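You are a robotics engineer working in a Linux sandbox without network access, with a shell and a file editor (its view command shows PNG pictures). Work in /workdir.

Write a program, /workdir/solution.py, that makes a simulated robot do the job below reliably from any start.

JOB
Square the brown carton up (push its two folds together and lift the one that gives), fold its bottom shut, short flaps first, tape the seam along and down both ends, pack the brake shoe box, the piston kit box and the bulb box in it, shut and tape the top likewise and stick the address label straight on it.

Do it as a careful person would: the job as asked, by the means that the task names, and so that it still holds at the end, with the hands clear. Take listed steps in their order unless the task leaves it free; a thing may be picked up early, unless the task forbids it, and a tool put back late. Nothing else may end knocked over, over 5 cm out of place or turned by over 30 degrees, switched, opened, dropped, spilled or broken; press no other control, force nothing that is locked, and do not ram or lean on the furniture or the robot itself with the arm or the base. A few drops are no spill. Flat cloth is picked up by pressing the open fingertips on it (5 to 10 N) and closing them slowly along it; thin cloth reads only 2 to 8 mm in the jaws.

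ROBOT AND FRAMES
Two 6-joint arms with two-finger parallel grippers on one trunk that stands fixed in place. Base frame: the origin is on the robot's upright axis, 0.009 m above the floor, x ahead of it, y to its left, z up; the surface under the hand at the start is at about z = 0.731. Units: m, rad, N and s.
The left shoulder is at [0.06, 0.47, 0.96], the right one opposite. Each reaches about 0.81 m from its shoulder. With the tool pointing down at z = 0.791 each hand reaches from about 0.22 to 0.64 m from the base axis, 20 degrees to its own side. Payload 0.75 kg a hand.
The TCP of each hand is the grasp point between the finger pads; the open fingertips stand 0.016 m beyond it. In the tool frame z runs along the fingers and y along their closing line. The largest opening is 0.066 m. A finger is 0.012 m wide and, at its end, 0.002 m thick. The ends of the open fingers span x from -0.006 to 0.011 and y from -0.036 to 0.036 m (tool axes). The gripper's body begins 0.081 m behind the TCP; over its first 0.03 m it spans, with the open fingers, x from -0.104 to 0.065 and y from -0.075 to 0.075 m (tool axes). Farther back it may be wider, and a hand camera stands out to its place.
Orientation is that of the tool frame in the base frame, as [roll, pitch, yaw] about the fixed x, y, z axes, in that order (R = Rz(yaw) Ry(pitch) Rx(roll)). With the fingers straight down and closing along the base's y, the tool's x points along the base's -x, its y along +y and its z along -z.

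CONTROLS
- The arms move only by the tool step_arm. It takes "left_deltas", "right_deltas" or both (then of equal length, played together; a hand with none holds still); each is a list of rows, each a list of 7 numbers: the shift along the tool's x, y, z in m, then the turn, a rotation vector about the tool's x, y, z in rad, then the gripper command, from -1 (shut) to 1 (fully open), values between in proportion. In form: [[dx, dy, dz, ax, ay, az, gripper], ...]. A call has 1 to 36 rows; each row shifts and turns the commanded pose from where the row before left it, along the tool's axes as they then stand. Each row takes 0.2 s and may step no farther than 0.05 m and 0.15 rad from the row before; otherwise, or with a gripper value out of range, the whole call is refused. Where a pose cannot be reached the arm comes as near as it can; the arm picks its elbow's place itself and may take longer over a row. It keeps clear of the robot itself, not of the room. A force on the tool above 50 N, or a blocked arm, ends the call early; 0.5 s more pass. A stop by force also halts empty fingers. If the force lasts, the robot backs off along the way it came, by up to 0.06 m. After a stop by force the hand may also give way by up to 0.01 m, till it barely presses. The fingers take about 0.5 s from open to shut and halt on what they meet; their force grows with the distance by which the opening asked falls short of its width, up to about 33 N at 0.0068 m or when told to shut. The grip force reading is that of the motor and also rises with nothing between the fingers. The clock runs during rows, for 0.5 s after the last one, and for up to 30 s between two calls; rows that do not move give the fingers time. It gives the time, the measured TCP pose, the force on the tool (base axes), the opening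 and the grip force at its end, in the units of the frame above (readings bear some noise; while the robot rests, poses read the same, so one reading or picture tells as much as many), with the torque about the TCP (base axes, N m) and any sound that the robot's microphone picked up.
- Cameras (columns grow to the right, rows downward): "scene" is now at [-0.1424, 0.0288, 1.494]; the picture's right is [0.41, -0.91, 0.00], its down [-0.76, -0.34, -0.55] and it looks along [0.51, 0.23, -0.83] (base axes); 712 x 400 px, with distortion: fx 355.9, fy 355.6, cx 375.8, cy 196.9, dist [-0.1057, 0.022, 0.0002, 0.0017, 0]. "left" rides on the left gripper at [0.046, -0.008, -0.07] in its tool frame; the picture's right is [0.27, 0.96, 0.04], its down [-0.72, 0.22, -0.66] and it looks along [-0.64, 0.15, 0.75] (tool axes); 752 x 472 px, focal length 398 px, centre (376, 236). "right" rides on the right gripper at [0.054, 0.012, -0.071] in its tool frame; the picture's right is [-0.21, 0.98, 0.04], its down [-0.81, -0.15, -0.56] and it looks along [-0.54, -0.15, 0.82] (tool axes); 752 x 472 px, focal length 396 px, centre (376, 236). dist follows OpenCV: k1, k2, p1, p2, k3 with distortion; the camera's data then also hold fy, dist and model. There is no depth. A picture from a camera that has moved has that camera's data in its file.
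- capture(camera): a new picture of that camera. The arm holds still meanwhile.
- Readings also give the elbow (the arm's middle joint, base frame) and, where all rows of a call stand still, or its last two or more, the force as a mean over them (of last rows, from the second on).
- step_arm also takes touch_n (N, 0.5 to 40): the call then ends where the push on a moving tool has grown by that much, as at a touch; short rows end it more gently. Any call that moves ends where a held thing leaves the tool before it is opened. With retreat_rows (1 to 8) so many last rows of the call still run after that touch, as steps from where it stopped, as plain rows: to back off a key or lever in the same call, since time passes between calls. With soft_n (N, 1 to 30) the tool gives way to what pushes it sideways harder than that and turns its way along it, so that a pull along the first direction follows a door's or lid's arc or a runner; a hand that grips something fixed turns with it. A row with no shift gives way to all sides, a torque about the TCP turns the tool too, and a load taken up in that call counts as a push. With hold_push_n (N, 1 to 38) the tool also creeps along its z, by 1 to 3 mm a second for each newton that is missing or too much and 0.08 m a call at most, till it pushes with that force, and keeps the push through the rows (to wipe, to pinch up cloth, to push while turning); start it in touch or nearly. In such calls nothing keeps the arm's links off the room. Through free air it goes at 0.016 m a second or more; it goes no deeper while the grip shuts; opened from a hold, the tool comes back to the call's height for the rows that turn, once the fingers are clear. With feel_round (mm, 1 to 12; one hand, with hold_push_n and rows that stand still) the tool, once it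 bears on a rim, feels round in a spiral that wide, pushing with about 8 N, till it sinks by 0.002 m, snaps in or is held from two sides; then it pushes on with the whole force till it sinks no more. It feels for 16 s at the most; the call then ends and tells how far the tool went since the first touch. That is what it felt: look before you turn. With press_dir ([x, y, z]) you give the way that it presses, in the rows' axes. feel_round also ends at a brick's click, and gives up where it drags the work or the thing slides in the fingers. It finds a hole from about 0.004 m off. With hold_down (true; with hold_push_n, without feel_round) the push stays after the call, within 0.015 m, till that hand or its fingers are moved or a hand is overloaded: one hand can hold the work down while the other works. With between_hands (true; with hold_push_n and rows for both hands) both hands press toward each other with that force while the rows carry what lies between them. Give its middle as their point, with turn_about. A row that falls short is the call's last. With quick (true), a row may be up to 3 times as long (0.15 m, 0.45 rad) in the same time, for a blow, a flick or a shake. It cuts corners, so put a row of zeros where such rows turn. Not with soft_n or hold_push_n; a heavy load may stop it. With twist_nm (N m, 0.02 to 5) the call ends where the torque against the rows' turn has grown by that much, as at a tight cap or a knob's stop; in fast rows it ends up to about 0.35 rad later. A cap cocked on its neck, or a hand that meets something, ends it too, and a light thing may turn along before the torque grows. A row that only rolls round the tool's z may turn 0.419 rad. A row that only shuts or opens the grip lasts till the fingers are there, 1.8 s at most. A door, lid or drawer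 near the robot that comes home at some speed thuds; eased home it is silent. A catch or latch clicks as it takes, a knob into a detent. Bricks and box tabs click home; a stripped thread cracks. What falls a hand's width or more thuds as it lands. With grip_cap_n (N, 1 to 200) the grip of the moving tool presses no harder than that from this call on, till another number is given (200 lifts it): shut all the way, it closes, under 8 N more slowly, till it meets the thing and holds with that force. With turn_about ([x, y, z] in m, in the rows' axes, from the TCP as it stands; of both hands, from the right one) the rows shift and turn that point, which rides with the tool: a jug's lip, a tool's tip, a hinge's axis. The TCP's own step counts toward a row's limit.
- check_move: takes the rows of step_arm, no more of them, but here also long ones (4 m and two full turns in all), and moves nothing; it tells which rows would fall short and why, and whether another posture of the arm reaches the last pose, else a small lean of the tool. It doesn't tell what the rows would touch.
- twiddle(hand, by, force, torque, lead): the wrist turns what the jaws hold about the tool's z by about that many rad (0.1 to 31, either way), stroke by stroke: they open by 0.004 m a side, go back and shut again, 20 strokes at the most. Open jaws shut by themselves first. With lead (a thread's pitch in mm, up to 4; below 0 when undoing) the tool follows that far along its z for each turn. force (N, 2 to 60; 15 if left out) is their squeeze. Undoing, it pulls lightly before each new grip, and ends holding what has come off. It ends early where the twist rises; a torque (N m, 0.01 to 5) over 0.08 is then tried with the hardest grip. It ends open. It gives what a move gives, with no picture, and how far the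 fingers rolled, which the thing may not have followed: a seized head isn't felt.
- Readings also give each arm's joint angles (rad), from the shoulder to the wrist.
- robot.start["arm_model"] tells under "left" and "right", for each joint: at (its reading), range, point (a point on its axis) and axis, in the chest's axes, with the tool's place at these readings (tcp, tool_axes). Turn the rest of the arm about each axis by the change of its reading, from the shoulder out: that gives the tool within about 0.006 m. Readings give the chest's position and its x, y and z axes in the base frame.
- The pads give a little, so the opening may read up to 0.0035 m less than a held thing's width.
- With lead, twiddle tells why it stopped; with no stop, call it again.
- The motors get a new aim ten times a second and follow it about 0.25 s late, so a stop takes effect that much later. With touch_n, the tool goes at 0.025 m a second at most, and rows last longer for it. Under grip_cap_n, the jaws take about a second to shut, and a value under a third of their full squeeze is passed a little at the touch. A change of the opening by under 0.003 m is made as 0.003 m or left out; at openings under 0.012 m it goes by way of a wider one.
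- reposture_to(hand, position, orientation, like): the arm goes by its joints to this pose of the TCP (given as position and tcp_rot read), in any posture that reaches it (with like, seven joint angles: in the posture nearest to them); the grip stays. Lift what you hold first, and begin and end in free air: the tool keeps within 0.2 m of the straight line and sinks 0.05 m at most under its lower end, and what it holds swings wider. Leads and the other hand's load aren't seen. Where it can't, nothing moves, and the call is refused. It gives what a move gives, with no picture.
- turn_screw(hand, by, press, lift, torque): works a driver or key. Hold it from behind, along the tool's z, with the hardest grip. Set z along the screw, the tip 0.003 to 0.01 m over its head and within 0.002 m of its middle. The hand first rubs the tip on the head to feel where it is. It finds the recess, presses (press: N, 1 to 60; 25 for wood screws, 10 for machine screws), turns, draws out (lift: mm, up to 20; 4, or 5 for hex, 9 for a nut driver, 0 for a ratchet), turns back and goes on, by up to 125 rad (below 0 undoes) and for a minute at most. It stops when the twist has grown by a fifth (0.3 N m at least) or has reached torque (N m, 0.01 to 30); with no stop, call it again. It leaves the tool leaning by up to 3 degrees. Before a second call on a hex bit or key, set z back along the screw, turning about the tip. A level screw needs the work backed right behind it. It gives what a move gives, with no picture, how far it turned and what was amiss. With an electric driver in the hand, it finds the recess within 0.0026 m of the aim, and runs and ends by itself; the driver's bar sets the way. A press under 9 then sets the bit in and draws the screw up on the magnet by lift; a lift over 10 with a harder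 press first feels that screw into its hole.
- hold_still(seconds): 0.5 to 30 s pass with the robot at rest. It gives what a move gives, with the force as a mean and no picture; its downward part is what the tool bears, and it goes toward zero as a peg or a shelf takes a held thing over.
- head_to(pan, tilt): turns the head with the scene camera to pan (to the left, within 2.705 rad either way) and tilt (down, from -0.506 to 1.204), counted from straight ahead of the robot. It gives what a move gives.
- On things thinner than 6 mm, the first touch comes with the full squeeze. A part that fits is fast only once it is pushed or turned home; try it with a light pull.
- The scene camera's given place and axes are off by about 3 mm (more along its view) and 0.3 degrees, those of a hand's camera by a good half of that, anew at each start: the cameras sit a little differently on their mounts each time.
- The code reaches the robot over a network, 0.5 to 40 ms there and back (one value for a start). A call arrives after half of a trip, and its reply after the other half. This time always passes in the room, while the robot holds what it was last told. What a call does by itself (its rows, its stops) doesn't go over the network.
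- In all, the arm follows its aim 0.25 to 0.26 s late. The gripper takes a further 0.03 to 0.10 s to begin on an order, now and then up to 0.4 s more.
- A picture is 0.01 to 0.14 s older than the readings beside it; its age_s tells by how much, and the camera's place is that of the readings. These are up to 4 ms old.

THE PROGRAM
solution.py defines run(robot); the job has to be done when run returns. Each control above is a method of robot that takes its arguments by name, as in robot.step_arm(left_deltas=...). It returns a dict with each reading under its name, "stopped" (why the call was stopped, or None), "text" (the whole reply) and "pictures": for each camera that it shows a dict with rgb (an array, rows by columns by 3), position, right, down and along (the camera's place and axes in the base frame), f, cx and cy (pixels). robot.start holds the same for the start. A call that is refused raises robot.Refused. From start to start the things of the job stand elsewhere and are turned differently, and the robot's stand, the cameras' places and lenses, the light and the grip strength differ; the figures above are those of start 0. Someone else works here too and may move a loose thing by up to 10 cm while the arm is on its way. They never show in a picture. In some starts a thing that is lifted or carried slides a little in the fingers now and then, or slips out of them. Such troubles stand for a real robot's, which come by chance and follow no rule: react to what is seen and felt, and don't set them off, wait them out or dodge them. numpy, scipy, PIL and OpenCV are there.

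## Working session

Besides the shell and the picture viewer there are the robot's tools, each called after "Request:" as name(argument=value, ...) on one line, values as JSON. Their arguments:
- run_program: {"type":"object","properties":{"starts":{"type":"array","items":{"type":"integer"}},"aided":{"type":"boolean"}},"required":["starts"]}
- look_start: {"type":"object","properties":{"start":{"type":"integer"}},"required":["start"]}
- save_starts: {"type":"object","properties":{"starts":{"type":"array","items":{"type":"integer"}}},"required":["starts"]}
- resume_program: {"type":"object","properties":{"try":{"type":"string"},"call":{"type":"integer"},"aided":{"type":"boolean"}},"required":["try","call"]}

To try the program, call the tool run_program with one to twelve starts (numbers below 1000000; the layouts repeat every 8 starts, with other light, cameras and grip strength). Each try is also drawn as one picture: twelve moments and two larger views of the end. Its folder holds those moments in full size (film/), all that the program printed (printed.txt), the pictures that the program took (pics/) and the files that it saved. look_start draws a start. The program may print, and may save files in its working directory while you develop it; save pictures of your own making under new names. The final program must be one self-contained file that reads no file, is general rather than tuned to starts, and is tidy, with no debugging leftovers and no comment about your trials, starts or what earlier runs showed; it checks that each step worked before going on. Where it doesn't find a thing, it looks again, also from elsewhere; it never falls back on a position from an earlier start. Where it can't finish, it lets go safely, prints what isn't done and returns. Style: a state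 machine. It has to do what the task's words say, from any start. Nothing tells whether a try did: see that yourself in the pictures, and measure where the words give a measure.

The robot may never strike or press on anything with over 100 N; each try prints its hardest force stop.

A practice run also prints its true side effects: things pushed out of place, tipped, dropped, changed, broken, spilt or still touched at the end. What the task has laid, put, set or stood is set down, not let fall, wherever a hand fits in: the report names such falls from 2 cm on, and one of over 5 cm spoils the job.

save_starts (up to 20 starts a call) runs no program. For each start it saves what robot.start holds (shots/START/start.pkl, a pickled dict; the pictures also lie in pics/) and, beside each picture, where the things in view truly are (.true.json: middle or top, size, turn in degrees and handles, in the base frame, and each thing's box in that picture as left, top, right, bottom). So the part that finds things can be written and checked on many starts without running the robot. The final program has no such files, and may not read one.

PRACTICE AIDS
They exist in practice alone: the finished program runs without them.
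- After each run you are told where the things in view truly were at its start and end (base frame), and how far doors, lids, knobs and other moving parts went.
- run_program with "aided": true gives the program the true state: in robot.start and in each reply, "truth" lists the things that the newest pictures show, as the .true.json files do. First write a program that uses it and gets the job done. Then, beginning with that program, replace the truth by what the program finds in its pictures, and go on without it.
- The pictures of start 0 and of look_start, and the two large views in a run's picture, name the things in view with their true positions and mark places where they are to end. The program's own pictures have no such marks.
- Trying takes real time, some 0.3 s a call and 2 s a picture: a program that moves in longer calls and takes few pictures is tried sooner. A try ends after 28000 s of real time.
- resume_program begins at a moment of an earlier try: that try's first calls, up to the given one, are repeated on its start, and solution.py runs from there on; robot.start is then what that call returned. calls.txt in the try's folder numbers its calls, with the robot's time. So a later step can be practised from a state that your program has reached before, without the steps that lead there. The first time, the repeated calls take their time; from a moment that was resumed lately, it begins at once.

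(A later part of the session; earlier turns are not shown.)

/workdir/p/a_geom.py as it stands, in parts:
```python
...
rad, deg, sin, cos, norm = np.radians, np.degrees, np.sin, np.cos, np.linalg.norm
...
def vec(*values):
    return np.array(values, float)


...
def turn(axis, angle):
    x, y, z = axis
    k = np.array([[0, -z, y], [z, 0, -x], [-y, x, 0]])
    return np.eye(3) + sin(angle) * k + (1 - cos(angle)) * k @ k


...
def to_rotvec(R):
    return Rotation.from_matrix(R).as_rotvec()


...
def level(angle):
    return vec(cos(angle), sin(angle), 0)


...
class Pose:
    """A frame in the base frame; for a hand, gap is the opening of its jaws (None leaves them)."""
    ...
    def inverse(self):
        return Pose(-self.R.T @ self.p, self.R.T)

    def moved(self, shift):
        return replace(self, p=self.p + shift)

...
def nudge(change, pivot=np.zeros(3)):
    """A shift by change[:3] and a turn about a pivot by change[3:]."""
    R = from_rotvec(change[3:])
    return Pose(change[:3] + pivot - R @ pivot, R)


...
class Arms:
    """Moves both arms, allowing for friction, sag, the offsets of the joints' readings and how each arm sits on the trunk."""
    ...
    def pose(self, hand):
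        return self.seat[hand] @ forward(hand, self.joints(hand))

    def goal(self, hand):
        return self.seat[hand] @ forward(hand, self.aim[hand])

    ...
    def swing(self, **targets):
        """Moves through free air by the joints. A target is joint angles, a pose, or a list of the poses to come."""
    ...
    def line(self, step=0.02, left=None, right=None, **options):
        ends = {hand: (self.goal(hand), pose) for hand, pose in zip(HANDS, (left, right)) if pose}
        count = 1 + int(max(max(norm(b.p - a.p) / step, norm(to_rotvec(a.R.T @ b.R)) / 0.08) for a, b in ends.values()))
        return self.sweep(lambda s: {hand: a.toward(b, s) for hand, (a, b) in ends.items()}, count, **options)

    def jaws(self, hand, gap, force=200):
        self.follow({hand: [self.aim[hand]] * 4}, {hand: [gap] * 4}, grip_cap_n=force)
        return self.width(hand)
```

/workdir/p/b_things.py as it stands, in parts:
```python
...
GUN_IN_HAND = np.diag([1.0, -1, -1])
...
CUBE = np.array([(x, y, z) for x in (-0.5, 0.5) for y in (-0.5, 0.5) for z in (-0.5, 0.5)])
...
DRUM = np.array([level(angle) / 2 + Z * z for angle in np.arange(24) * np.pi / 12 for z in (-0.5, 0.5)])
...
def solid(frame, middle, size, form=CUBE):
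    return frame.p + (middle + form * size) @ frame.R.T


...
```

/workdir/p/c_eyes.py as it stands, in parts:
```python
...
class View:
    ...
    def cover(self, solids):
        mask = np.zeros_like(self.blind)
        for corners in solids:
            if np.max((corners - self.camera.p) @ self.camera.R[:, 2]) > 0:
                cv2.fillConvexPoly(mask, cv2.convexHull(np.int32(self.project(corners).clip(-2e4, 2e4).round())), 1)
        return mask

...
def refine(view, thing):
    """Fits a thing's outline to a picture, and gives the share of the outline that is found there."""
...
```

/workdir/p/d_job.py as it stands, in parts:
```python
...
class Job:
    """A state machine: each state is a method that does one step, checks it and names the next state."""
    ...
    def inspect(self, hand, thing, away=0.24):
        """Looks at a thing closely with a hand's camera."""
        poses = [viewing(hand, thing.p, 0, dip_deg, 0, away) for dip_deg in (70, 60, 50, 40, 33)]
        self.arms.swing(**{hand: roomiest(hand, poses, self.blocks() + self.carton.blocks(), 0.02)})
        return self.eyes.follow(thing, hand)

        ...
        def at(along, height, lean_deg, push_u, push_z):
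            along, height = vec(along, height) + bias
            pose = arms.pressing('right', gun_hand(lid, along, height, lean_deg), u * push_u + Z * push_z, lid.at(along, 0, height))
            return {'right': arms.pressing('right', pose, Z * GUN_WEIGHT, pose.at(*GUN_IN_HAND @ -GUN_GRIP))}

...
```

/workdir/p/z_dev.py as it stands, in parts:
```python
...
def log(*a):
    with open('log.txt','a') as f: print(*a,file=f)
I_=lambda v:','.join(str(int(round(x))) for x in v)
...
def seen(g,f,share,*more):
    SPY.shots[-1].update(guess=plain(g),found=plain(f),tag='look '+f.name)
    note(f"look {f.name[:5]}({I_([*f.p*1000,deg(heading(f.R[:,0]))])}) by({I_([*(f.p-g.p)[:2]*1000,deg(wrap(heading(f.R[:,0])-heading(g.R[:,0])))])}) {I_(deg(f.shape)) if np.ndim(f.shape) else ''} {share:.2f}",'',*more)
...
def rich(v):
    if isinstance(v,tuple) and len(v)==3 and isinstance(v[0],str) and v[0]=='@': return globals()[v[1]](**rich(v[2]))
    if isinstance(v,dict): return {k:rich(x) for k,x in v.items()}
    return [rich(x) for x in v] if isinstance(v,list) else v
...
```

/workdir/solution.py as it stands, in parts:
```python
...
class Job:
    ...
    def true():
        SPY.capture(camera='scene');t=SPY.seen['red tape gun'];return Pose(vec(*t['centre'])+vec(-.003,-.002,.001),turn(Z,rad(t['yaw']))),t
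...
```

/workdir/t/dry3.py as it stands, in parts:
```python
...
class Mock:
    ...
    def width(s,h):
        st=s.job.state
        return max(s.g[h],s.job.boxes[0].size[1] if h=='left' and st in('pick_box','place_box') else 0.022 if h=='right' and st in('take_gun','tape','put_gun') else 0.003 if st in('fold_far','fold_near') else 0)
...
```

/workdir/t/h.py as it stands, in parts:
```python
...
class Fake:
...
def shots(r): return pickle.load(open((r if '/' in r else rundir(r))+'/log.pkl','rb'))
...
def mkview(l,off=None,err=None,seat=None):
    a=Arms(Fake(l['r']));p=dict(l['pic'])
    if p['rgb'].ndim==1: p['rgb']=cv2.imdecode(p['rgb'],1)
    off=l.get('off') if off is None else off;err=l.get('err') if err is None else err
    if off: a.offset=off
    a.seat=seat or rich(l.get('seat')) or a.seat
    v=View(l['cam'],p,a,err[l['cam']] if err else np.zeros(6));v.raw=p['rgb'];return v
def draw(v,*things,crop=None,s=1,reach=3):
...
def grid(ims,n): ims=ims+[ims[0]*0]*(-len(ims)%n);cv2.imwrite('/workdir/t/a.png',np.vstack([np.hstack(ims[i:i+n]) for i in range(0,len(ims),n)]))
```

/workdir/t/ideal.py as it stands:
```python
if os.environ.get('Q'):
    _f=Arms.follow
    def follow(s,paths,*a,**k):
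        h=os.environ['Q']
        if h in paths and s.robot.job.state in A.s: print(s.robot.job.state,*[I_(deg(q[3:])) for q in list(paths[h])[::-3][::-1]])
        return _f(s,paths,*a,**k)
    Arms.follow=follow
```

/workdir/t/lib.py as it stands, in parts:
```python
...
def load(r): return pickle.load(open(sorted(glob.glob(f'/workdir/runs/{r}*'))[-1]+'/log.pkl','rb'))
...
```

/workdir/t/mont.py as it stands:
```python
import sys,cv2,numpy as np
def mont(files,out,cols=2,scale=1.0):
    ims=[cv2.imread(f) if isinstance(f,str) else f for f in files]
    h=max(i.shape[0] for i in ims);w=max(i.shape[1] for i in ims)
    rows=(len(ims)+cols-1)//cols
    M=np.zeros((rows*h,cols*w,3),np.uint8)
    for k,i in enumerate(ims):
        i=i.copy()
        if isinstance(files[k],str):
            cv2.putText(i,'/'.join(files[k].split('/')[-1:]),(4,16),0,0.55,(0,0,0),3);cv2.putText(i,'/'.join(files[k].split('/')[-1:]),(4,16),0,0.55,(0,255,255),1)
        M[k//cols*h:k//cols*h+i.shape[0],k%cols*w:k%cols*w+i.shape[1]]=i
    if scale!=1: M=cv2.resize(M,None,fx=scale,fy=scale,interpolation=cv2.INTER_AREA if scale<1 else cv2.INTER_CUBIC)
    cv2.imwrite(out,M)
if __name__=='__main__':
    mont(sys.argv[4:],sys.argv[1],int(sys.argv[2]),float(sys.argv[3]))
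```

View /workdir/t/a.png

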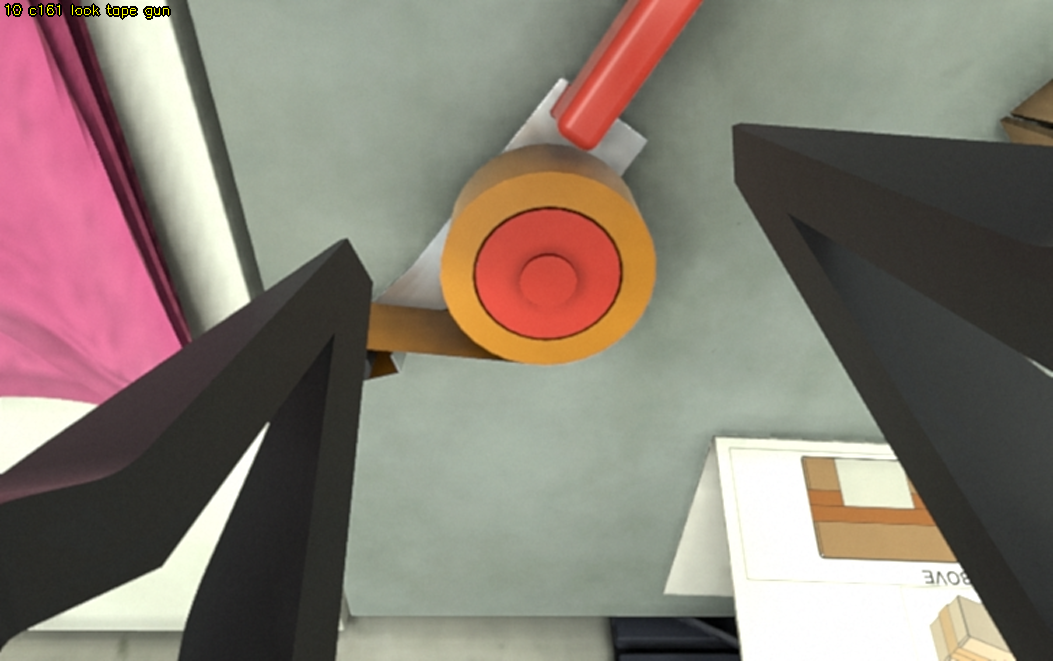

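```bash
cd /workdir && cat > p/y_dev_exp.py <<'E'
def exp(self):
    arms=self.arms
    def tl():
        SPY.capture(camera='right');a=SPY.seen.get('red tape gun',{}).get('tilt')
        if a is None: SPY.capture(camera='scene');a=SPY.seen.get('red tape gun',{}).get('tilt')
        return a
    for x,z,tilt in ((-55,-4,0),(-48,-4,0),(-48,-10,0),(-48,2,0),(-48,8,0),(-45,-8,10),(-45,-2,10),(-55,-10,10),(-42,-6,20),(-58,-8,-12)):
        g=self.gun=self.inspect('right',self.gun,0.3)
        grip=Pose(g.at(x/1000,-.017,z/1000),g.R@turn(Y,rad(-tilt))@GUN_IN_HAND,0.04)
        arms.swing(right=grip.moved(Z*.12));arms.line(0.015,right=grip,rest=2);arms.jaws('right',0);grip.gap=0;w=arms.width('right');o=tl()
        arms.line(0.003,right=grip.moved(Z*.02));a=tl()
        arms.line(0.003,right=grip.moved(Z*.05));b=tl()
        arms.line(0.003,right=grip.moved(Z*.05),rest=15);log(x,z,tilt,'droop',o,a,b,tl(),'w',w,arms.width('right'))
        arms.line(0.004,right=grip,rest=2);arms.jaws('right',0.04);arms.line(right=arms.goal('right').moved(Z*.12))
    return 'done'
Job.exp=exp
E
./mk2 -r 079 -i 3 -state exp; cat t/dry3.py; cat t/h.py
```

```text
resume 079_start12 call 158 take_gun
# offline dry run with collision check on the layouts. dry3.py [layouts] [-s state,..] [-t mm] [-v]
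exec(open('/workdir/t/h.py').read())
import argparse;from scipy.spatial import ConvexHull,cKDTree
ap=argparse.ArgumentParser();ap.add_argument('L',nargs='?',default='01234567');ap.add_argument('-s');ap.add_argument('-t',type=float,default=10);ap.add_argument('-v',action='store_true');ap.add_argument('-x');ap.add_argument('-k',action='store_true');A=ap.parse_args()
m.note=lambda *a,**k:None;m.checkpoint=lambda j:None;m.log=lambda *a:None
if A.x: exec(A.x,m.__dict__)
def dense(V,step):
    out=[V]
    for a,b,c in V[ConvexHull(V).simplices]:
        n=int(max(norm(b-a),norm(c-a),norm(c-b))/step)+1;out.append([a+(b-a)*i/n+(c-a)*j/n for i in range(n+1) for j in range(n+1-i)])
    out=np.vstack(out);_,i=np.unique(np.round(out/step).astype(int),axis=0,return_index=True);return np.vstack([V,out[i]])
O=Pose(np.zeros(3),np.eye(3));HS=[dense(v,0.012) for v in hand_solids(O,0)];NAMES=['f','f','rail','cam','motor','wrist']
def layout(n):
    T={t['name']:t for f in glob.glob(f'/workdir/shots/{n+8}/pics/*.true.json')+glob.glob(f'/workdir/shots/{n}/pics/*.true.json') for t in json.load(open(f))['things']}
    X_=json.load(open('/workdir/t/extra.json')).get(str(n),{});T={**T,**X_};T.setdefault('carton leaflet',dict(centre=[0.8,-0.13,0.86],yaw=-92));z=T['bulb box']['foot_top_z'][0]
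    P=lambda k,h,d=0:(vec(*T[k]['centre'][:2],z+h),turn(Z,rad(T[k]['yaw']+d)))
    T['brown carton']['centre'][2]=z+0.002;lab=Label(*P('address label',FEEDER_HEIGHT,90));lf=Pose(*P('carton leaflet',0,90))
    return dict(carton=flat_truth(T),table=Pose(vec([.27,.22,.32,.22,.27,.32,.27,.27][n],0,z),lf.R),gun=Gun(*P('red tape gun',0.029)),label=lab,leaf=lf,
        boxes=[Box(*P(k,0),T[k]['size'][0]/BOXES[k][1][0],k) for k in BOXES])
class Mock:
    class Refused(Exception): pass
    def __init__(s,n):
        s.start=pickle.load(open(f'/workdir/shots/{n}/start.pkl','rb'));s.W=layout(n);s.q={h:np.delete(s.start[h+'_joint angles'],2) for h in HANDS};s.g={h:WIDE for h in HANDS};s.cmd={h:forward(h,s.q[h]) for h in HANDS};s.worst={};s.t=0;s.held={}
    def rep(s):
        if s.g['left']>0.01: s.held={}
        if s.t>1500: raise Trouble('loop')
        r=dict(s.start,stopped=None,text='heard: rip');a=s.job.arms
        for h in HANDS: r[h+'_joint angles']=list(np.insert(a.aim[h],2,0));r[h+'_gripper_width']=s.width(h)
        return r
    def width(s,h):
        st=s.job.state
        return max(s.g[h],s.job.boxes[0].size[1] if h=='left' and st in('pick_box','place_box') else 0.022 if h=='right' and st in('take_gun','tape','put_gun') else 0.003 if st in('fold_far','fold_near') else 0)
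    def say(s,key,d):
        if d*1000<A.t:
            f=[x for x in traceback.extract_stack() if x.filename=='s' and hasattr(Job,x.name) and x.name!='run'][-1]
            key=(s.job.state+'^'*s.job.upright,key);s.worst[key]=min(s.worst.get(key,(9,)),(d,f.lineno-getattr(Job,f.name).__code__.co_firstlineno))
    def pts(s,h):
        P=forward(h,s.q[h]);g=s.width(h);out=[(n,P.p+(V+Y*g/2*k)@P.R.T) for n,V,k in zip(NAMES,HS,(-1,1,0,0,0,0))];st=s.job.state
        fa=arm_solids(h,s.q[h],g)[6];out.append(('arm',np.vstack([fa[::2]+(fa[1::2]-fa[::2])*t for t in np.linspace(0,0.92,12)])))
        if s.g[h]<0.001 and h=='right' and st in('take_gun','tape','put_gun'):
            G=Gun(P.at(*GUN_IN_HAND@-GUN_GRIP),P.R@GUN_IN_HAND);out+=[('GUN',np.vstack(G.solids())),('ROLLER',solid(G,GUN_ROLLER,(.025,.025,.058),DRUM))]
        if s.g[h]<0.001 and h=='left' and st in('pick_box','place_box'):
            b=s.job.boxes[0];loc=s.held.setdefault(b.name,(dense(b.solids()[0],0.015)-P.p)@P.R);out.append(('BOX',P.p+loc@P.R.T))
        return out
    def check(s,hands):
        j=s.job;W=s.W;st=j.state;z=W['table'].p[2];c=j.carton or W['carton']
        if A.s and st not in A.s.split(',') or A.k: return
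        P={h:s.pts(h) for h in HANDS};lf=W['leaf']
        obs=[('leaf',solid(Pose(lf.at(-0.096,0,0),lf.R@turn(Y,rad(36))),Z*0.163,(0.004,0.42,0.327))),('deck',solid(O,(-0.13,0,0.54),(0.6,1.2,0.6))),('table',solid(W['table'],(0.3,0,-0.1),(0.6,2,0.2))),('fence',solid(lf,(-0.3,0.73,0.1),(0.8,0.2,0.54)))]
        obs+=[('feeder',b) for b in W['label'].blocks()]+[(b.name[:3],b.solids()[0]) for b in (j.boxes[st in('pick_box','place_box','fetch_box'):] if j.table else W['boxes'])]
        if st not in('take_gun','tape','put_gun'): obs+=[('gun',b) for b in W['gun'].blocks()]
        carrying=[x.name for x in traceback.extract_stack()]
        if not('carry' in carrying and 'swing' not in carrying) and st!='square':
            cs=c.solids();obs+=[('wall',b) for b in cs[::3]]
            if 'swing' in carrying or 'box' in st: obs+=[('flap',b) for b in cs[1::3]]
        for h in hands:
            al=np.vstack([v for n,v in P[h]])
            for on,B in obs:
                if distance(al,B)*1000<A.t:
                    for n,V in P[h]:
                        if on=='table' and (n in('GUN','ROLLER','BOX') or st=='square') or on=='wall' and n in('f','ROLLER','BOX') and 'swing' not in carrying: continue
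                        s.say(f'{h[0]}.{n}-{on}',distance(V,B))
        L,R=P.values();tr=cKDTree(np.vstack([v for n,v in L]));own=np.concatenate([[n]*len(v) for n,v in L])
        for n,V in R:
            d,i=tr.query(V,distance_upper_bound=0.05)
            if d.min()<0.05: s.say(f'r.{n}-l.{own[i[d.argmin()]]}',d.min()-0.006)
    def step_arm(s,**k):
        hs=[h for h in HANDS if h+'_deltas' in k];N=len(k[hs[0]+'_deltas']);assert N<=36;s.t+=N*0.2+0.5
        for i in range(N):
            for h in hs:
                r=np.array(k[h+'_deltas'][i]);P=s.cmd[h];P=s.cmd[h]=Pose(P.at(*r[:3]),P.R@from_rotvec(r[3:6]));q=joint_path(h,s.q[h],[P])[0];assert abs(r[6])<=1
                if not A.s or s.job.state in A.s:
                    if s.t>6: s.say(h[0]+'.reach',spare_reach(h,P)-0.01)
                    s.say(h[0]+'.q%d'%(1+np.minimum(q-JOINT_LOW,JOINT_HIGH-q).argmin()),deg(joint_room(q))/1000);s.say(h[0]+'.jump',(0.45-np.abs(q-s.q[h]).max())/10)
                s.q[h]=q;s.g[h]=0.033*(r[6]+1)
            if i%2==0 or i==N-1: s.check(hs)
        if A.v and (not A.s or s.job.state in A.s): print(s.job.state,*[f'{h[0]} {I_(deg(s.q[h]))}' for h in hs])
        return s.rep()
    def reposture_to(s,hand,like,**k):
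        s.q[hand]=np.delete(like,2);s.cmd[hand]=forward(hand,s.q[hand]);return s.rep()
    def __getattr__(s,n): return lambda **k:s.rep()
Arms.command=lambda s,h:s.aim[h]
_p=Arms.pressing
def pressing(s,hand,pose,force,point=None):
    s.robot.say(hand[0]+'.reach',spare_reach(hand,_p(s,hand,pose,force,point))-0.01);return pose
Arms.pressing=pressing
class Ideal(Eyes):
    view=lambda s,*a:None
    follow=lambda s,t,*a,**k:t
    def find_carton(s,v): return s.robot.W['carton']
    def calibrate(s,v,c): s.robot.nv=len(v);return c,[1]
    def find_rest(s,v,c): return [s.robot.W[k] for k in('table','gun','label')]+[list(s.robot.W['boxes'])]
if os.path.exists('/workdir/t/ideal.py'): exec(open('/workdir/t/ideal.py').read())
m.Eyes=Ideal
def one(n):
    r=Mock(n);j=r.job=Job(r);out=[];places=[]
    try:
        while j.state!='done':
            st=j.state;j.state=getattr(j,st)()
            if st in('stand','tip_over','set_upright','shift'): places.append(f'({I_([*j.carton.p[:2]*1000,deg(heading(j.carton.R[:,0]))])})')
            if st==A.s=='survey': break
    except Trouble as e: out.append(f'  {st}: {e} '+str([x.lineno-getattr(Job,x.name).__code__.co_firstlineno for x in traceback.extract_tb(e.__traceback__) if hasattr(Job,x.name)]))
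    by={}
    for (st,k),(d,ln) in r.worst.items(): by.setdefault(st,[]).append(f'{k} {d*1000:.0f}@{ln}')
    return '\n'.join([f'L{n} t={r.t:.0f} views {r.nv} '+' '.join(places)]+[f'  {st}: '+', '.join(v) for st,v in by.items()]+out)
from multiprocessing import Pool
with Pool(2) as p:
    for o in p.imap(one,map(int,A.L)): print(o)
import sys,types,pickle,glob,json,time,os,numpy as np
m=types.ModuleType('sol');sys.modules['sol']=m
exec(compile(''.join(open(f).read() for f in sorted(glob.glob('/workdir/p/*.py'))),'s','exec'),m.__dict__);from sol import *
sys.path.insert(0,'/workdir/t');from mont import mont
class Fake:
    def __init__(s,r): s.start=r
def rundir(r): return sorted(glob.glob('/workdir/runs/'+r+'*'))[-1]
def shots(r): return pickle.load(open((r if '/' in r else rundir(r))+'/log.pkl','rb'))
from scipy.optimize import least_squares
def mkview(l,off=None,err=None,seat=None):
    a=Arms(Fake(l['r']));p=dict(l['pic'])
    if p['rgb'].ndim==1: p['rgb']=cv2.imdecode(p['rgb'],1)
    off=l.get('off') if off is None else off;err=l.get('err') if err is None else err
    if off: a.offset=off
    a.seat=seat or rich(l.get('seat')) or a.seat
    v=View(l['cam'],p,a,err[l['cam']] if err else np.zeros(6));v.raw=p['rgb'];return v
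def draw(v,*things,crop=None,s=1,reach=3):
    im=v.raw[...,::-1].copy();im[v.blind>0]=im[v.blind>0]*0.7+np.array([50,0,0]);im=cv2.resize(im,None,fx=s,fy=s,interpolation=cv2.INTER_CUBIC if s>1 else cv2.INTER_AREA)
    for t in things:
        W,N=v.outline(t.solids())
        for p in v.project(W@np.vstack(t.solids())): cv2.circle(im,tuple(np.int32((p+.5)*s)),1,(0,0,255),-1)
        for p in v.edges(t,reach).pixels: cv2.circle(im,tuple(np.int32((p+.5)*s)),1,(0,255,0),-1)
    if crop:
        c=np.int32(v.project(things[0].p)*s);w,h=np.int32(np.array(crop)*s);im=cv2.getRectSubPix(im,(int(w),int(h)),(float(c[0]),float(c[1])))
    return im
def flat_truth(T):
    T={t['name'].replace('brown carton ',''):t for t in T} if isinstance(T,list) else T
    u=level(rad(T['brown carton']['yaw']));u*=-np.sign(u[1]);R=np.column_stack([u,Z,np.cross(u,Z)])
    return Carton(vec(*T['brown carton']['centre'])+R@(level(rad(2))*0.075+Y*0.002),R,rad([2,0,0,0,0,0]))
def diff(a,b,per=np.pi): return f"d({I_((a.p-b.p)*1000)}) {deg(wrap(heading(a.R[:,0])-heading(b.R[:,0]),per)):.1f}"
def final(r,i=-1):
    sv,tr=pickle.load(open(rundir(r)+'/saves.pkl','rb'));a,b,c,T=pickle.loads(sv[i][2]);return rich(a),rich(b),rich(c),T
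def cal76(n):
    "views, carton, and truth moved into the calibrated frame"
    off,err,seat,c=pickle.load(open('/workdir/t/cal76.pkl','rb'))[n];c=rich(c);L=shots(f'076_start{n}');V=[mkview(l,off,err,rich(seat)) for l in L];T=final(f'076_start{n}')[3]
    for v,l in zip(V,L): v.tag=l['tag']
    T={**json.load(open('/workdir/t/extra.json'))[str(n)],**T};t=flat_truth(T);G=Pose(c.p,c.R)@Pose(t.p,t.R).inverse()
    return V,c,{k:G@Pose(vec(*x['centre']),turn(Z,rad(x['yaw']))) for k,x in T.items() if x.get('yaw') is not None and 'centre' in x},T
def wire(v,solids,im=None,col=(0,255,0)):
    im=v.raw[...,::-1].copy() if im is None else im
    for s in solids: cv2.polylines(im,[cv2.convexHull(np.int32(v.project(s)*16))],True,col,1,cv2.LINE_AA,4)
    return im
def cut(im,c,w,h,s=1): return cv2.resize(cv2.getRectSubPix(im,(w,h),tuple(map(float,c))),None,fx=s,fy=s,interpolation=cv2.INTER_CUBIC)
def grid(ims,n): ims=ims+[ims[0]*0]*(-len(ims)%n);cv2.imwrite('/workdir/t/a.png',np.vstack([np.hstack(ims[i:i+n]) for i in range(0,len(ims),n)]))
```

Request:
resume_program(try="079_start12", call=158, aided=true)

```text
start 12: the program ran to its end; ended at 618 s after 151 calls; force stops 1, the hardest at 50 N; side effects: pa carton back bottom is still touched; pa carton front bottom is still touched; picture: runs/083_start12/film.png
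truly, at the start (base frame, m): brown carton middle [0.413, -0.099, 0.747], turned -83.0 degrees; brake shoe box middle [0.404, 0.141, 0.767], turned -93.0 degrees; brown carton inside top [0.369, -0.105, 0.824], turned -83.0 degrees; piston kit box middle [0.57, 0.072, 0.769], turned 48.0 degrees; bulb box middle [0.506, 0.171, 0.765], turned 95.0 degrees; address label middle [0.685, 0.166, 0.82], turned -104.0 degrees; brown carton front bottom flap middle [0.325, -0.11, 0.747], turned to 0.0 degrees (shut 90.0, open 0.0); brown carton left bottom flap middle [0.324, -0.075, 0.754], turned to 0.0 degrees (shut 90.0, open 0.0); brown carton back bottom flap middle [0.344, -0.259, 0.756], turned to 0.0 degrees (shut 90.0, open 0.0); brown carton left wall middle [0.408, -0.064, 0.754], turned to 2.0 degrees (shut 90.0, open 0.0); brown carton back wall middle [0.432, -0.248, 0.756], turned to 178.0 degrees (shut 90.0, open 0.0); brown carton left top flap middle [0.493, -0.054, 0.754], turned to 0.0 degrees (shut 90.0, open 0.0); brown carton front top flap middle [0.501, -0.088, 0.747], turned to 0.0 degrees (shut 90.0, open 0.0); brown carton back top flap middle [0.52, -0.237, 0.756], turned to 0.0 degrees (shut 90.0, open 0.0); red tape gun middle [0.387, -0.441, 0.774], turned -45.0 degrees
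truly, at the end (base frame, m): brown carton middle [0.332, -0.132, 0.872], turned -53.0 degrees; brake shoe box middle [0.404, 0.141, 0.767], turned -93.0 degrees; brown carton inside top [0.393, -0.085, 0.916], turned -53.0 degrees; piston kit box middle [0.57, 0.072, 0.769], turned 48.0 degrees; bulb box middle [0.506, 0.171, 0.765], turned 95.0 degrees; address label middle [0.685, 0.166, 0.82], turned -104.0 degrees; brown carton left bottom flap middle [0.349, -0.03, 0.919], turned to 89.7 degrees (shut 90.0, open 0.0); brown carton back bottom flap middle [0.428, -0.067, 0.924], turned to 87.3 degrees (shut 90.0, open 0.0); brown carton front bottom flap middle [0.362, -0.108, 0.923], turned to 88.6 degrees (shut 90.0, open 0.0); brown carton left wall middle [0.327, 0.001, 0.872], turned to 87.4 degrees (shut 90.0, open 0.0); brown carton back wall middle [0.458, -0.044, 0.872], turned to 92.6 degrees (shut 90.0, open 0.0); brown carton right bottom flap middle [0.441, -0.145, 0.919], turned to 89.6 degrees (shut 90.0, open 0.0); red tape gun middle [0.366, -0.469, 0.774], turned -46.0 degrees; brown carton left top flap middle [0.328, 0.001, 0.787], turned to -0.0 degrees (shut 90.0, open 0.0); brown carton right wall middle [0.463, -0.177, 0.872], turned to 87.4 degrees (shut 90.0, open 0.0); brown carton front top flap middle [0.335, -0.13, 0.783], turned to 4.7 degrees (shut 90.0, open 0.0)
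truly, parts that move: brown carton front bottom flap turns from 90 (shut) to 0 (open) degrees: 0 at the start, 0 to 90.3 on the way, 88.6 at the end; brown carton left bottom flap turns from 90 (shut) to 0 (open) degrees: 0 at the start, 0 to 90 on the way, 89.7 at the end; brown carton back bottom flap turns from 90 (shut) to 0 (open) degrees: 0 at the start, 0 to 90.3 on the way, 87.3 at the end; brown carton left wall turns from 90 (shut) to 0 (open) degrees: 2 at the start, 2 to 87.5 on the way, 87.4 at the end; brown carton back wall turns from 90 (shut) to 0 (open) degrees: 178 at the start, 92.5 to 178 on the way, 92.6 at the end; brown carton left top flap turns from 90 (shut) to 0 (open) degrees: 0 at the start, 0 to 0 on the way, -0 at the end; brown carton front top flap turns from 90 (shut) to 0 (open) degrees: 0 at the start, 0 to 7 on the way, 4.7 at the end; brown carton back top flap turns from 90 (shut) to 0 (open) degrees: 0 at the start, 0 to 0 on the way, 0 at the end
```

```bash
cd /workdir && ./LD | cut -c1-170; python3 - <<'E'
import json,glob
for n in range(8):
    T={t['name']:t for f in glob.glob(f'/workdir/shots/{n+8}/pics/*.true.json')+glob.glob(f'/workdir/shots/{n}/pics/*.true.json') for t in json.load(open(f))['things']}
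    T.update(json.load(open('/workdir/t/extra.json')).get(str(n),{}))
    print(n,T['red tape gun']['centre'],T['red tape gun']['yaw'])
E
```

```text
== 0 exp call 158 t=306
  [0] look tape (384,-443,775,-46) by(-2,2,0)  0.69 r(-1,0,1) w66 | sq88 bb90 bf90 bl90 br90 tf7 bro(331,-131,871)-53/90
-55 -4 0 droop 0 5 15 15 w 0.0218 0.0218
  [5] look tape (383,-446,775,-47) by(-1,-3,-1)  0.73 r(0,0,-1) w66 | 
-48 -4 0 droop 0 6 12 12 w 0.0218 0.0218
  [10] look tape (380,-448,775,-47) by(-3,-2,0)  0.70 r(0,1,0) w66 | 
-48 -10 0 droop 0 1 1 1 w 0.0196 0.0196
  [15] look tape (378,-451,775,-47) by(-1,-3,0)  0.72 r(-1,2,0) w66 | 
-48 2 0 droop 0 6 7 7 w 0.0218 0.0218
  [20] look tape (377,-454,775,-47) by(-1,-3,0)  0.71 r(-3,4,0) w66 | 
-48 8 0 droop 0 1 1 1 w 0.0218 0.0218
  [25] look tape (376,-455,775,-47) by(-2,-1,0)  0.71 r(-3,3,1) w66 | 
-45 -8 10 droop 0 1 1 2 w 0.0218 0.0218
  [30] look tape (371,-461,775,-45) by(-5,-6,1)  0.77 r(-3,2,-1) w66 | 
-45 -2 10 droop 0 4 5 5 w 0.0218 0.0218
  [35] look tape (369,-465,775,-46) by(-2,-3,0)  0.74 r(-2,3,2) w66 | 
  STOP 268 stopped in row 1 (right hand): the force on the tool passed its limit at 50 N (the readings are from after the stop); the commanded pose is now the measured on
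-55 -10 10 droop 0 6 15 15 w 0.02 0.02
  [40] look tape (365,-464,775,-46) by(-4,1,0)  0.74 r(0,1,0) w66 | 
-42 -6 20 droop 0 2 2 2 w 0.0218 0.0218
  [45] look tape (364,-468,775,-46) by(-1,-4,0)  0.73 r(0,0,0) w66 | bb88
-58 -8 -12 droop 0 5 12 12 w 0.0204 0.0204
== 1 done call 309 t=618
0 [0.403, -0.457, 0.76] -69.0
1 [0.474, -0.348, 0.777] 41.0
2 [0.534, -0.427, 0.762] -30.0
3 [0.512, -0.348, 0.762] -6.0
4 [0.387, -0.441, 0.774] -45.0
5 [0.481, -0.432, 0.776] 28.0
6 [0.411, -0.478, 0.764] -29.0
7 [0.411, -0.495, 0.762] -112.0
```

```bash
cd /workdir; python3 t/v.py -r 083 -cam right -i=1,4,21,24 -s 0.75 -n 2
```

```text
(no output)
```

View /workdir/t/a.png

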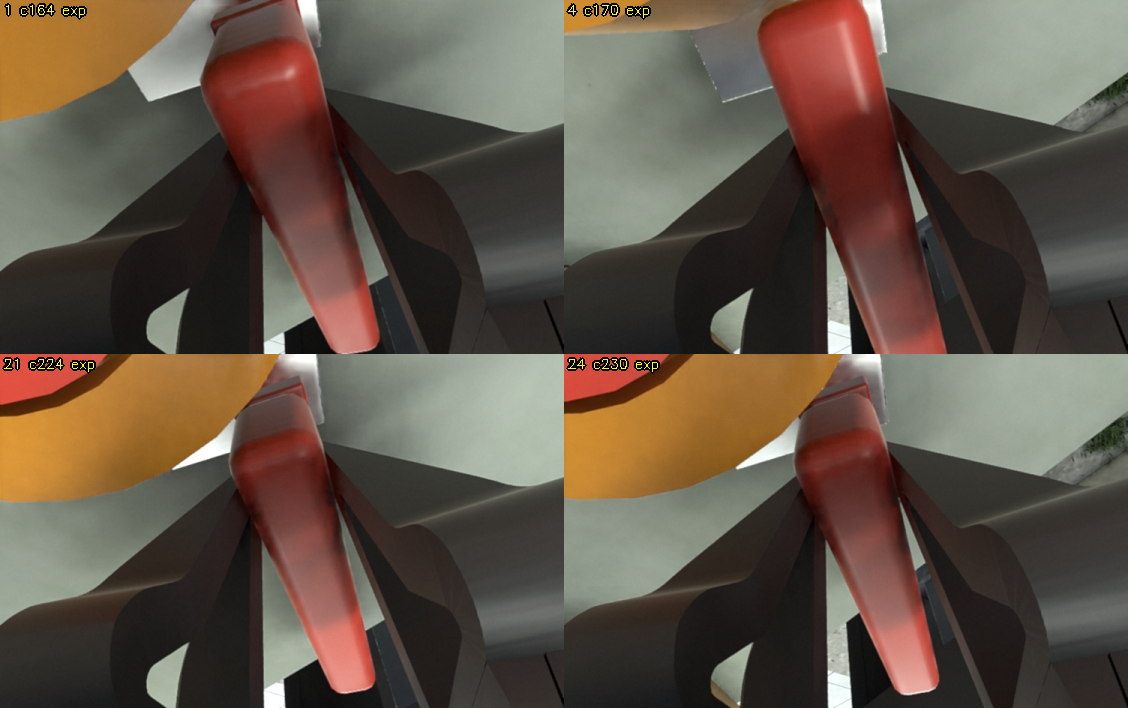

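```bash
cd /workdir && rm p/y_dev_exp.py && cat > t/g1.py <<'E'
exec(open('/workdir/t/h.py').read())
class HeldGun(Gun):
    spread=(0.008,0.001,0.008,0.01,0.2,0.01)
    def varied(s,change):
        P=Pose(s.p,s.R)@nudge(change,vec(-.045,-.017,0));return replace(s,p=P.p,R=P.R)
    def solids(s):
        a,b=super().solids();return [a,b[DRUM[:,0]<0.2]]
L=shots('083');G=((-55,-4,0),(-48,-4,0),(-48,-10,0),(-48,2,0),(-48,8,0),(-45,-8,10),(-45,-2,10),(-55,-10,10),(-42,-6,20),(-58,-8,-12));ims=[]
for k,(x,z,tilt) in enumerate(G):
  for j in (1,4):
    l=L[5*k+j];v=mkview(l);v.blind[:]=0
    a=Arms(Fake(l['r']));a.offset=l['off'];a.seat=rich(l['seat']);H=a.pose('right')
    P=H@Pose(vec(-.048,-.017,0.002),GUN_IN_HAND).inverse();g=HeldGun(P.p,P.R);t0=time.time()
    f,share=max((refine(v,refine(v,g.varied(vec(0,0,0,0,rad(p),0)))[0]) for p in (0,-10,10,20,30)),key=lambda r:r[1])
    I=Pose(f.p,f.R).inverse()@H
    print((x,z,tilt),[t['tilt'] for t in l['truth'] if 'gun' in t['name']],I_(I.p*1000),deg(to_rotvec(I.R@GUN_IN_HAND)).round(1),round(share,2),round(time.time()-t0,1))
    if k in(0,4,8): ims.append(draw(v,f,s=0.5))
grid(ims,3)
E
OPENBLAS_NUM_THREADS=1 python3 t/g1.py
```

```text
(-55, -4, 0) [0] -52,-17,-5 [ 1.5  1.3 -0.3] 0.51 0.4
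(-55, -4, 0) [15] -56,-17,-4 [ 1.9 -3.  -0.6] 0.3 0.4
(-48, -4, 0) [0] -52,-17,-7 [ 0.5 -0.4 -1. ] 0.57 0.4
(-48, -4, 0) [12] -53,-17,-15 [ 1.7  6.2 -0.7] 0.5 0.4
(-48, -10, 0) [0] -53,-17,-11 [ 0.4 -0.7 -1.2] 0.56 0.4
(-48, -10, 0) [1] -53,-17,-12 [ 0.3 -3.  -0.9] 0.6 0.4
(-48, 2, 0) [0] -52,-17,-1 [ 0.5 -1.1 -1.3] 0.68 0.4
(-48, 2, 0) [7] -50,-17,-2 [ 0.1 -8.3 -0.1] 0.48 0.5
(-48, 8, 0) [0] -50,-18,6 [ 0.  -1.3 -0.9] 0.68 0.5
(-48, 8, 0) [1] -50,-18,5 [ 0.4 -1.2 -0.8] 0.59 0.5
(-45, -8, 10) [0] -47,-17,-8 [  0.5 -10.8  -1. ] 0.68 0.4
(-45, -8, 10) [2] -46,-17,-5 [-0.6 -0.3 -0.8] 0.55 0.5
(-45, -2, 10) [0] -40,-17,-8 [  0.7 -15.9  -0.7] 0.39 0.5
(-45, -2, 10) [5] -44,-18,-4 [  0.  -17.4  -0.5] 0.41 0.5
(-55, -10, 10) [0] -52,-18,-11 [ -2.1 -11.3  -1. ] 0.61 0.4
(-55, -10, 10) [15] -56,-18,-14 [ -0.2 -26.3  -1.1] 0.54 0.5
(-42, -6, 20) [0] -46,-17,-6 [ -0.9 -17.5  -0.5] 0.4 0.4
(-42, -6, 20) [2] -48,-18,-10 [ -0.7 -10.   -0.7] 0.56 0.5
(-58, -8, -12) [0] -58,-17,-11 [ 0.  12.8 -0.9] 0.45 0.4
(-58, -8, -12) [12] -59,-17,-11 [ 1.4 -0.4 -0.2] 0.52 0.4
```

View /workdir/t/a.png

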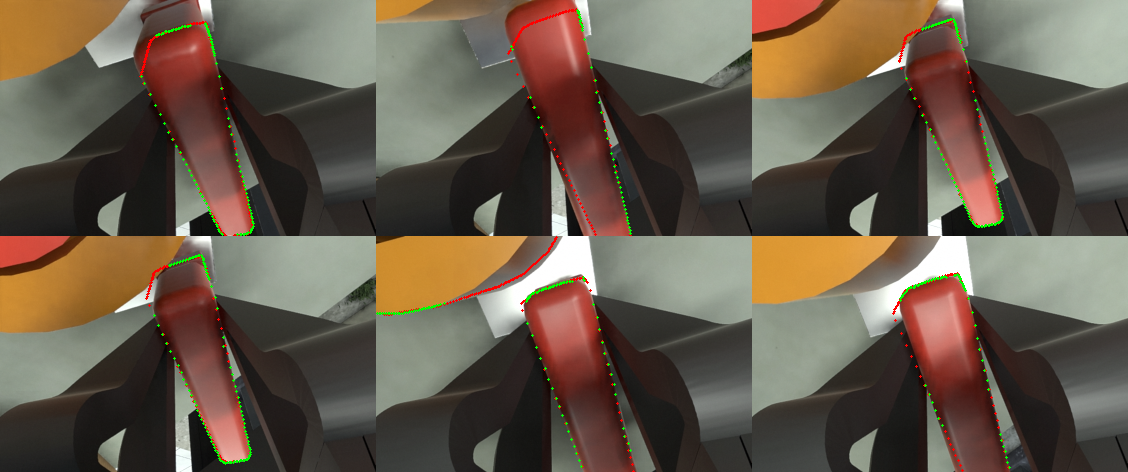

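```bash
cd /workdir && cat > t/g1.py <<'E'
exec(open('/workdir/t/h.py').read())
HANDLE=np.vstack([CUBE*(vec(0.1275,0.0218,0.033)-0.007*(1-axis)) for axis in np.eye(3)])
ARC=np.array([level(angle)/2+Z*z for angle in rad(range(120,241,6)) for z in(-.5,.5)])
class HeldGun(Gun):
    spread=(0.008,0.001,0.008,0.01,0.2,0.01)
    def varied(s,change):
        P=Pose(s.p,s.R)@nudge(change,vec(-.045,-.017,0));return replace(s,p=P.p,R=P.R)
    def solids(s):
        return [solid(s,(-0.088,-0.017,0),1,HANDLE),solid(s,(0.036,0.0105,0.001),(0.107,0.107,0.048),ARC)]
L=shots('083');G=((-55,-4,0),(-48,-4,0),(-48,-10,0),(-48,2,0),(-48,8,0),(-45,-8,10),(-45,-2,10),(-55,-10,10),(-42,-6,20),(-58,-8,-12));ims=[]
for k,(x,z,tilt) in enumerate(G):
  for j in (1,4):
    l=L[5*k+j];v=mkview(l);v.blind[:]=0
    a=Arms(Fake(l['r']));a.offset=l['off'];a.seat=rich(l['seat']);H=a.pose('right')
    P=H@Pose(vec(-.048,-.017,0.002),GUN_IN_HAND).inverse();g=HeldGun(P.p,P.R);t0=time.time()
    tint=np.clip(v.tint(g),0,0.06)-0.03
    g=max((g.varied(vec(x,0,z,0,p,0)) for x in np.arange(-.008,.009,.004) for z in np.arange(-.008,.017,.004) for p in rad(range(-12,31,3))),key=lambda g:tint[v.cover(g.solids())>0].sum())
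    f,share=refine(v,g)
    I=Pose(f.p,f.R).inverse()@H
    print((x,z,tilt),[t['tilt'] for t in l['truth'] if 'gun' in t['name']],I_(I.p*1000),deg(to_rotvec(I.R@GUN_IN_HAND)).round(1),round(share,2),round(time.time()-t0,1))
    if k in(0,4,8): ims.append(draw(v,f,s=0.5))
grid(ims,3)
E
OPENBLAS_NUM_THREADS=1 python3 t/g1.py
```

```text
(-55, -4, 0) [0] -58,-17,-5 [ 0.1 -0.6 -0.5] 0.57 0.2
(-55, -4, 0) [15] -62,-18,-4 [ -0.6 -17.9  -0.4] 0.39 0.2
(-48, -4, 0) [0] -50,-17,-7 [-0.3  0.  -0.7] 0.59 0.2
(-48, -4, 0) [12] -55,-18,-5 [ 1.3 -4.1  1.3] 0.46 0.2
(-48, -10, 0) [0] -54,-18,-10 [-0.7  5.5  0.6] 0.48 0.3
(-48, -10, 0) [1] -53,-17,-8 [-1.   4.  -0.9] 0.54 0.3
(-48, 2, 0) [0] -49,-17,-2 [-0.5 -0.4 -1. ] 0.62 0.2
(-48, 2, 0) [7] -52,-18,0 [ 0.8 -2.2  0.8] 0.57 0.2
(-48, 8, 0) [0] -47,-18,4 [-1.  -0.4 -0.5] 0.65 0.2
(-48, 8, 0) [1] -47,-17,4 [-1.  -0.7 -0.3] 0.68 0.2
(-45, -8, 10) [0] -48,-18,-7 [ 0.2 -5.2  0.2] 0.59 0.2
(-45, -8, 10) [2] -46,-17,-8 [ -0.1 -10.9  -0.1] 0.54 0.2
(-45, -2, 10) [0] -46,-17,-2 [-0.1 -4.9 -0.7] 0.61 0.2
(-45, -2, 10) [5] -49,-18,-2 [ 0.7 -6.5  1.4] 0.57 0.2
(-55, -10, 10) [0] -53,-18,-11 [ -0.3 -11.6  -0.8] 0.37 0.2
(-55, -10, 10) [15] -55,-18,-14 [ -0.8 -25.4  -0.1] 0.34 0.2
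(-42, -6, 20) [0] -46,-18,-6 [ -1.1 -17.7  -0.8] 0.48 0.2
(-42, -6, 20) [2] -48,-18,-6 [ -0.5 -16.9   1. ] 0.45 0.2
(-58, -8, -12) [0] -61,-17,-11 [ 0.2 11.9 -0.9] 0.52 0.2
(-58, -8, -12) [12] -60,-18,-12 [-0.9 -5.5 -0. ] 0.38 0.2
```

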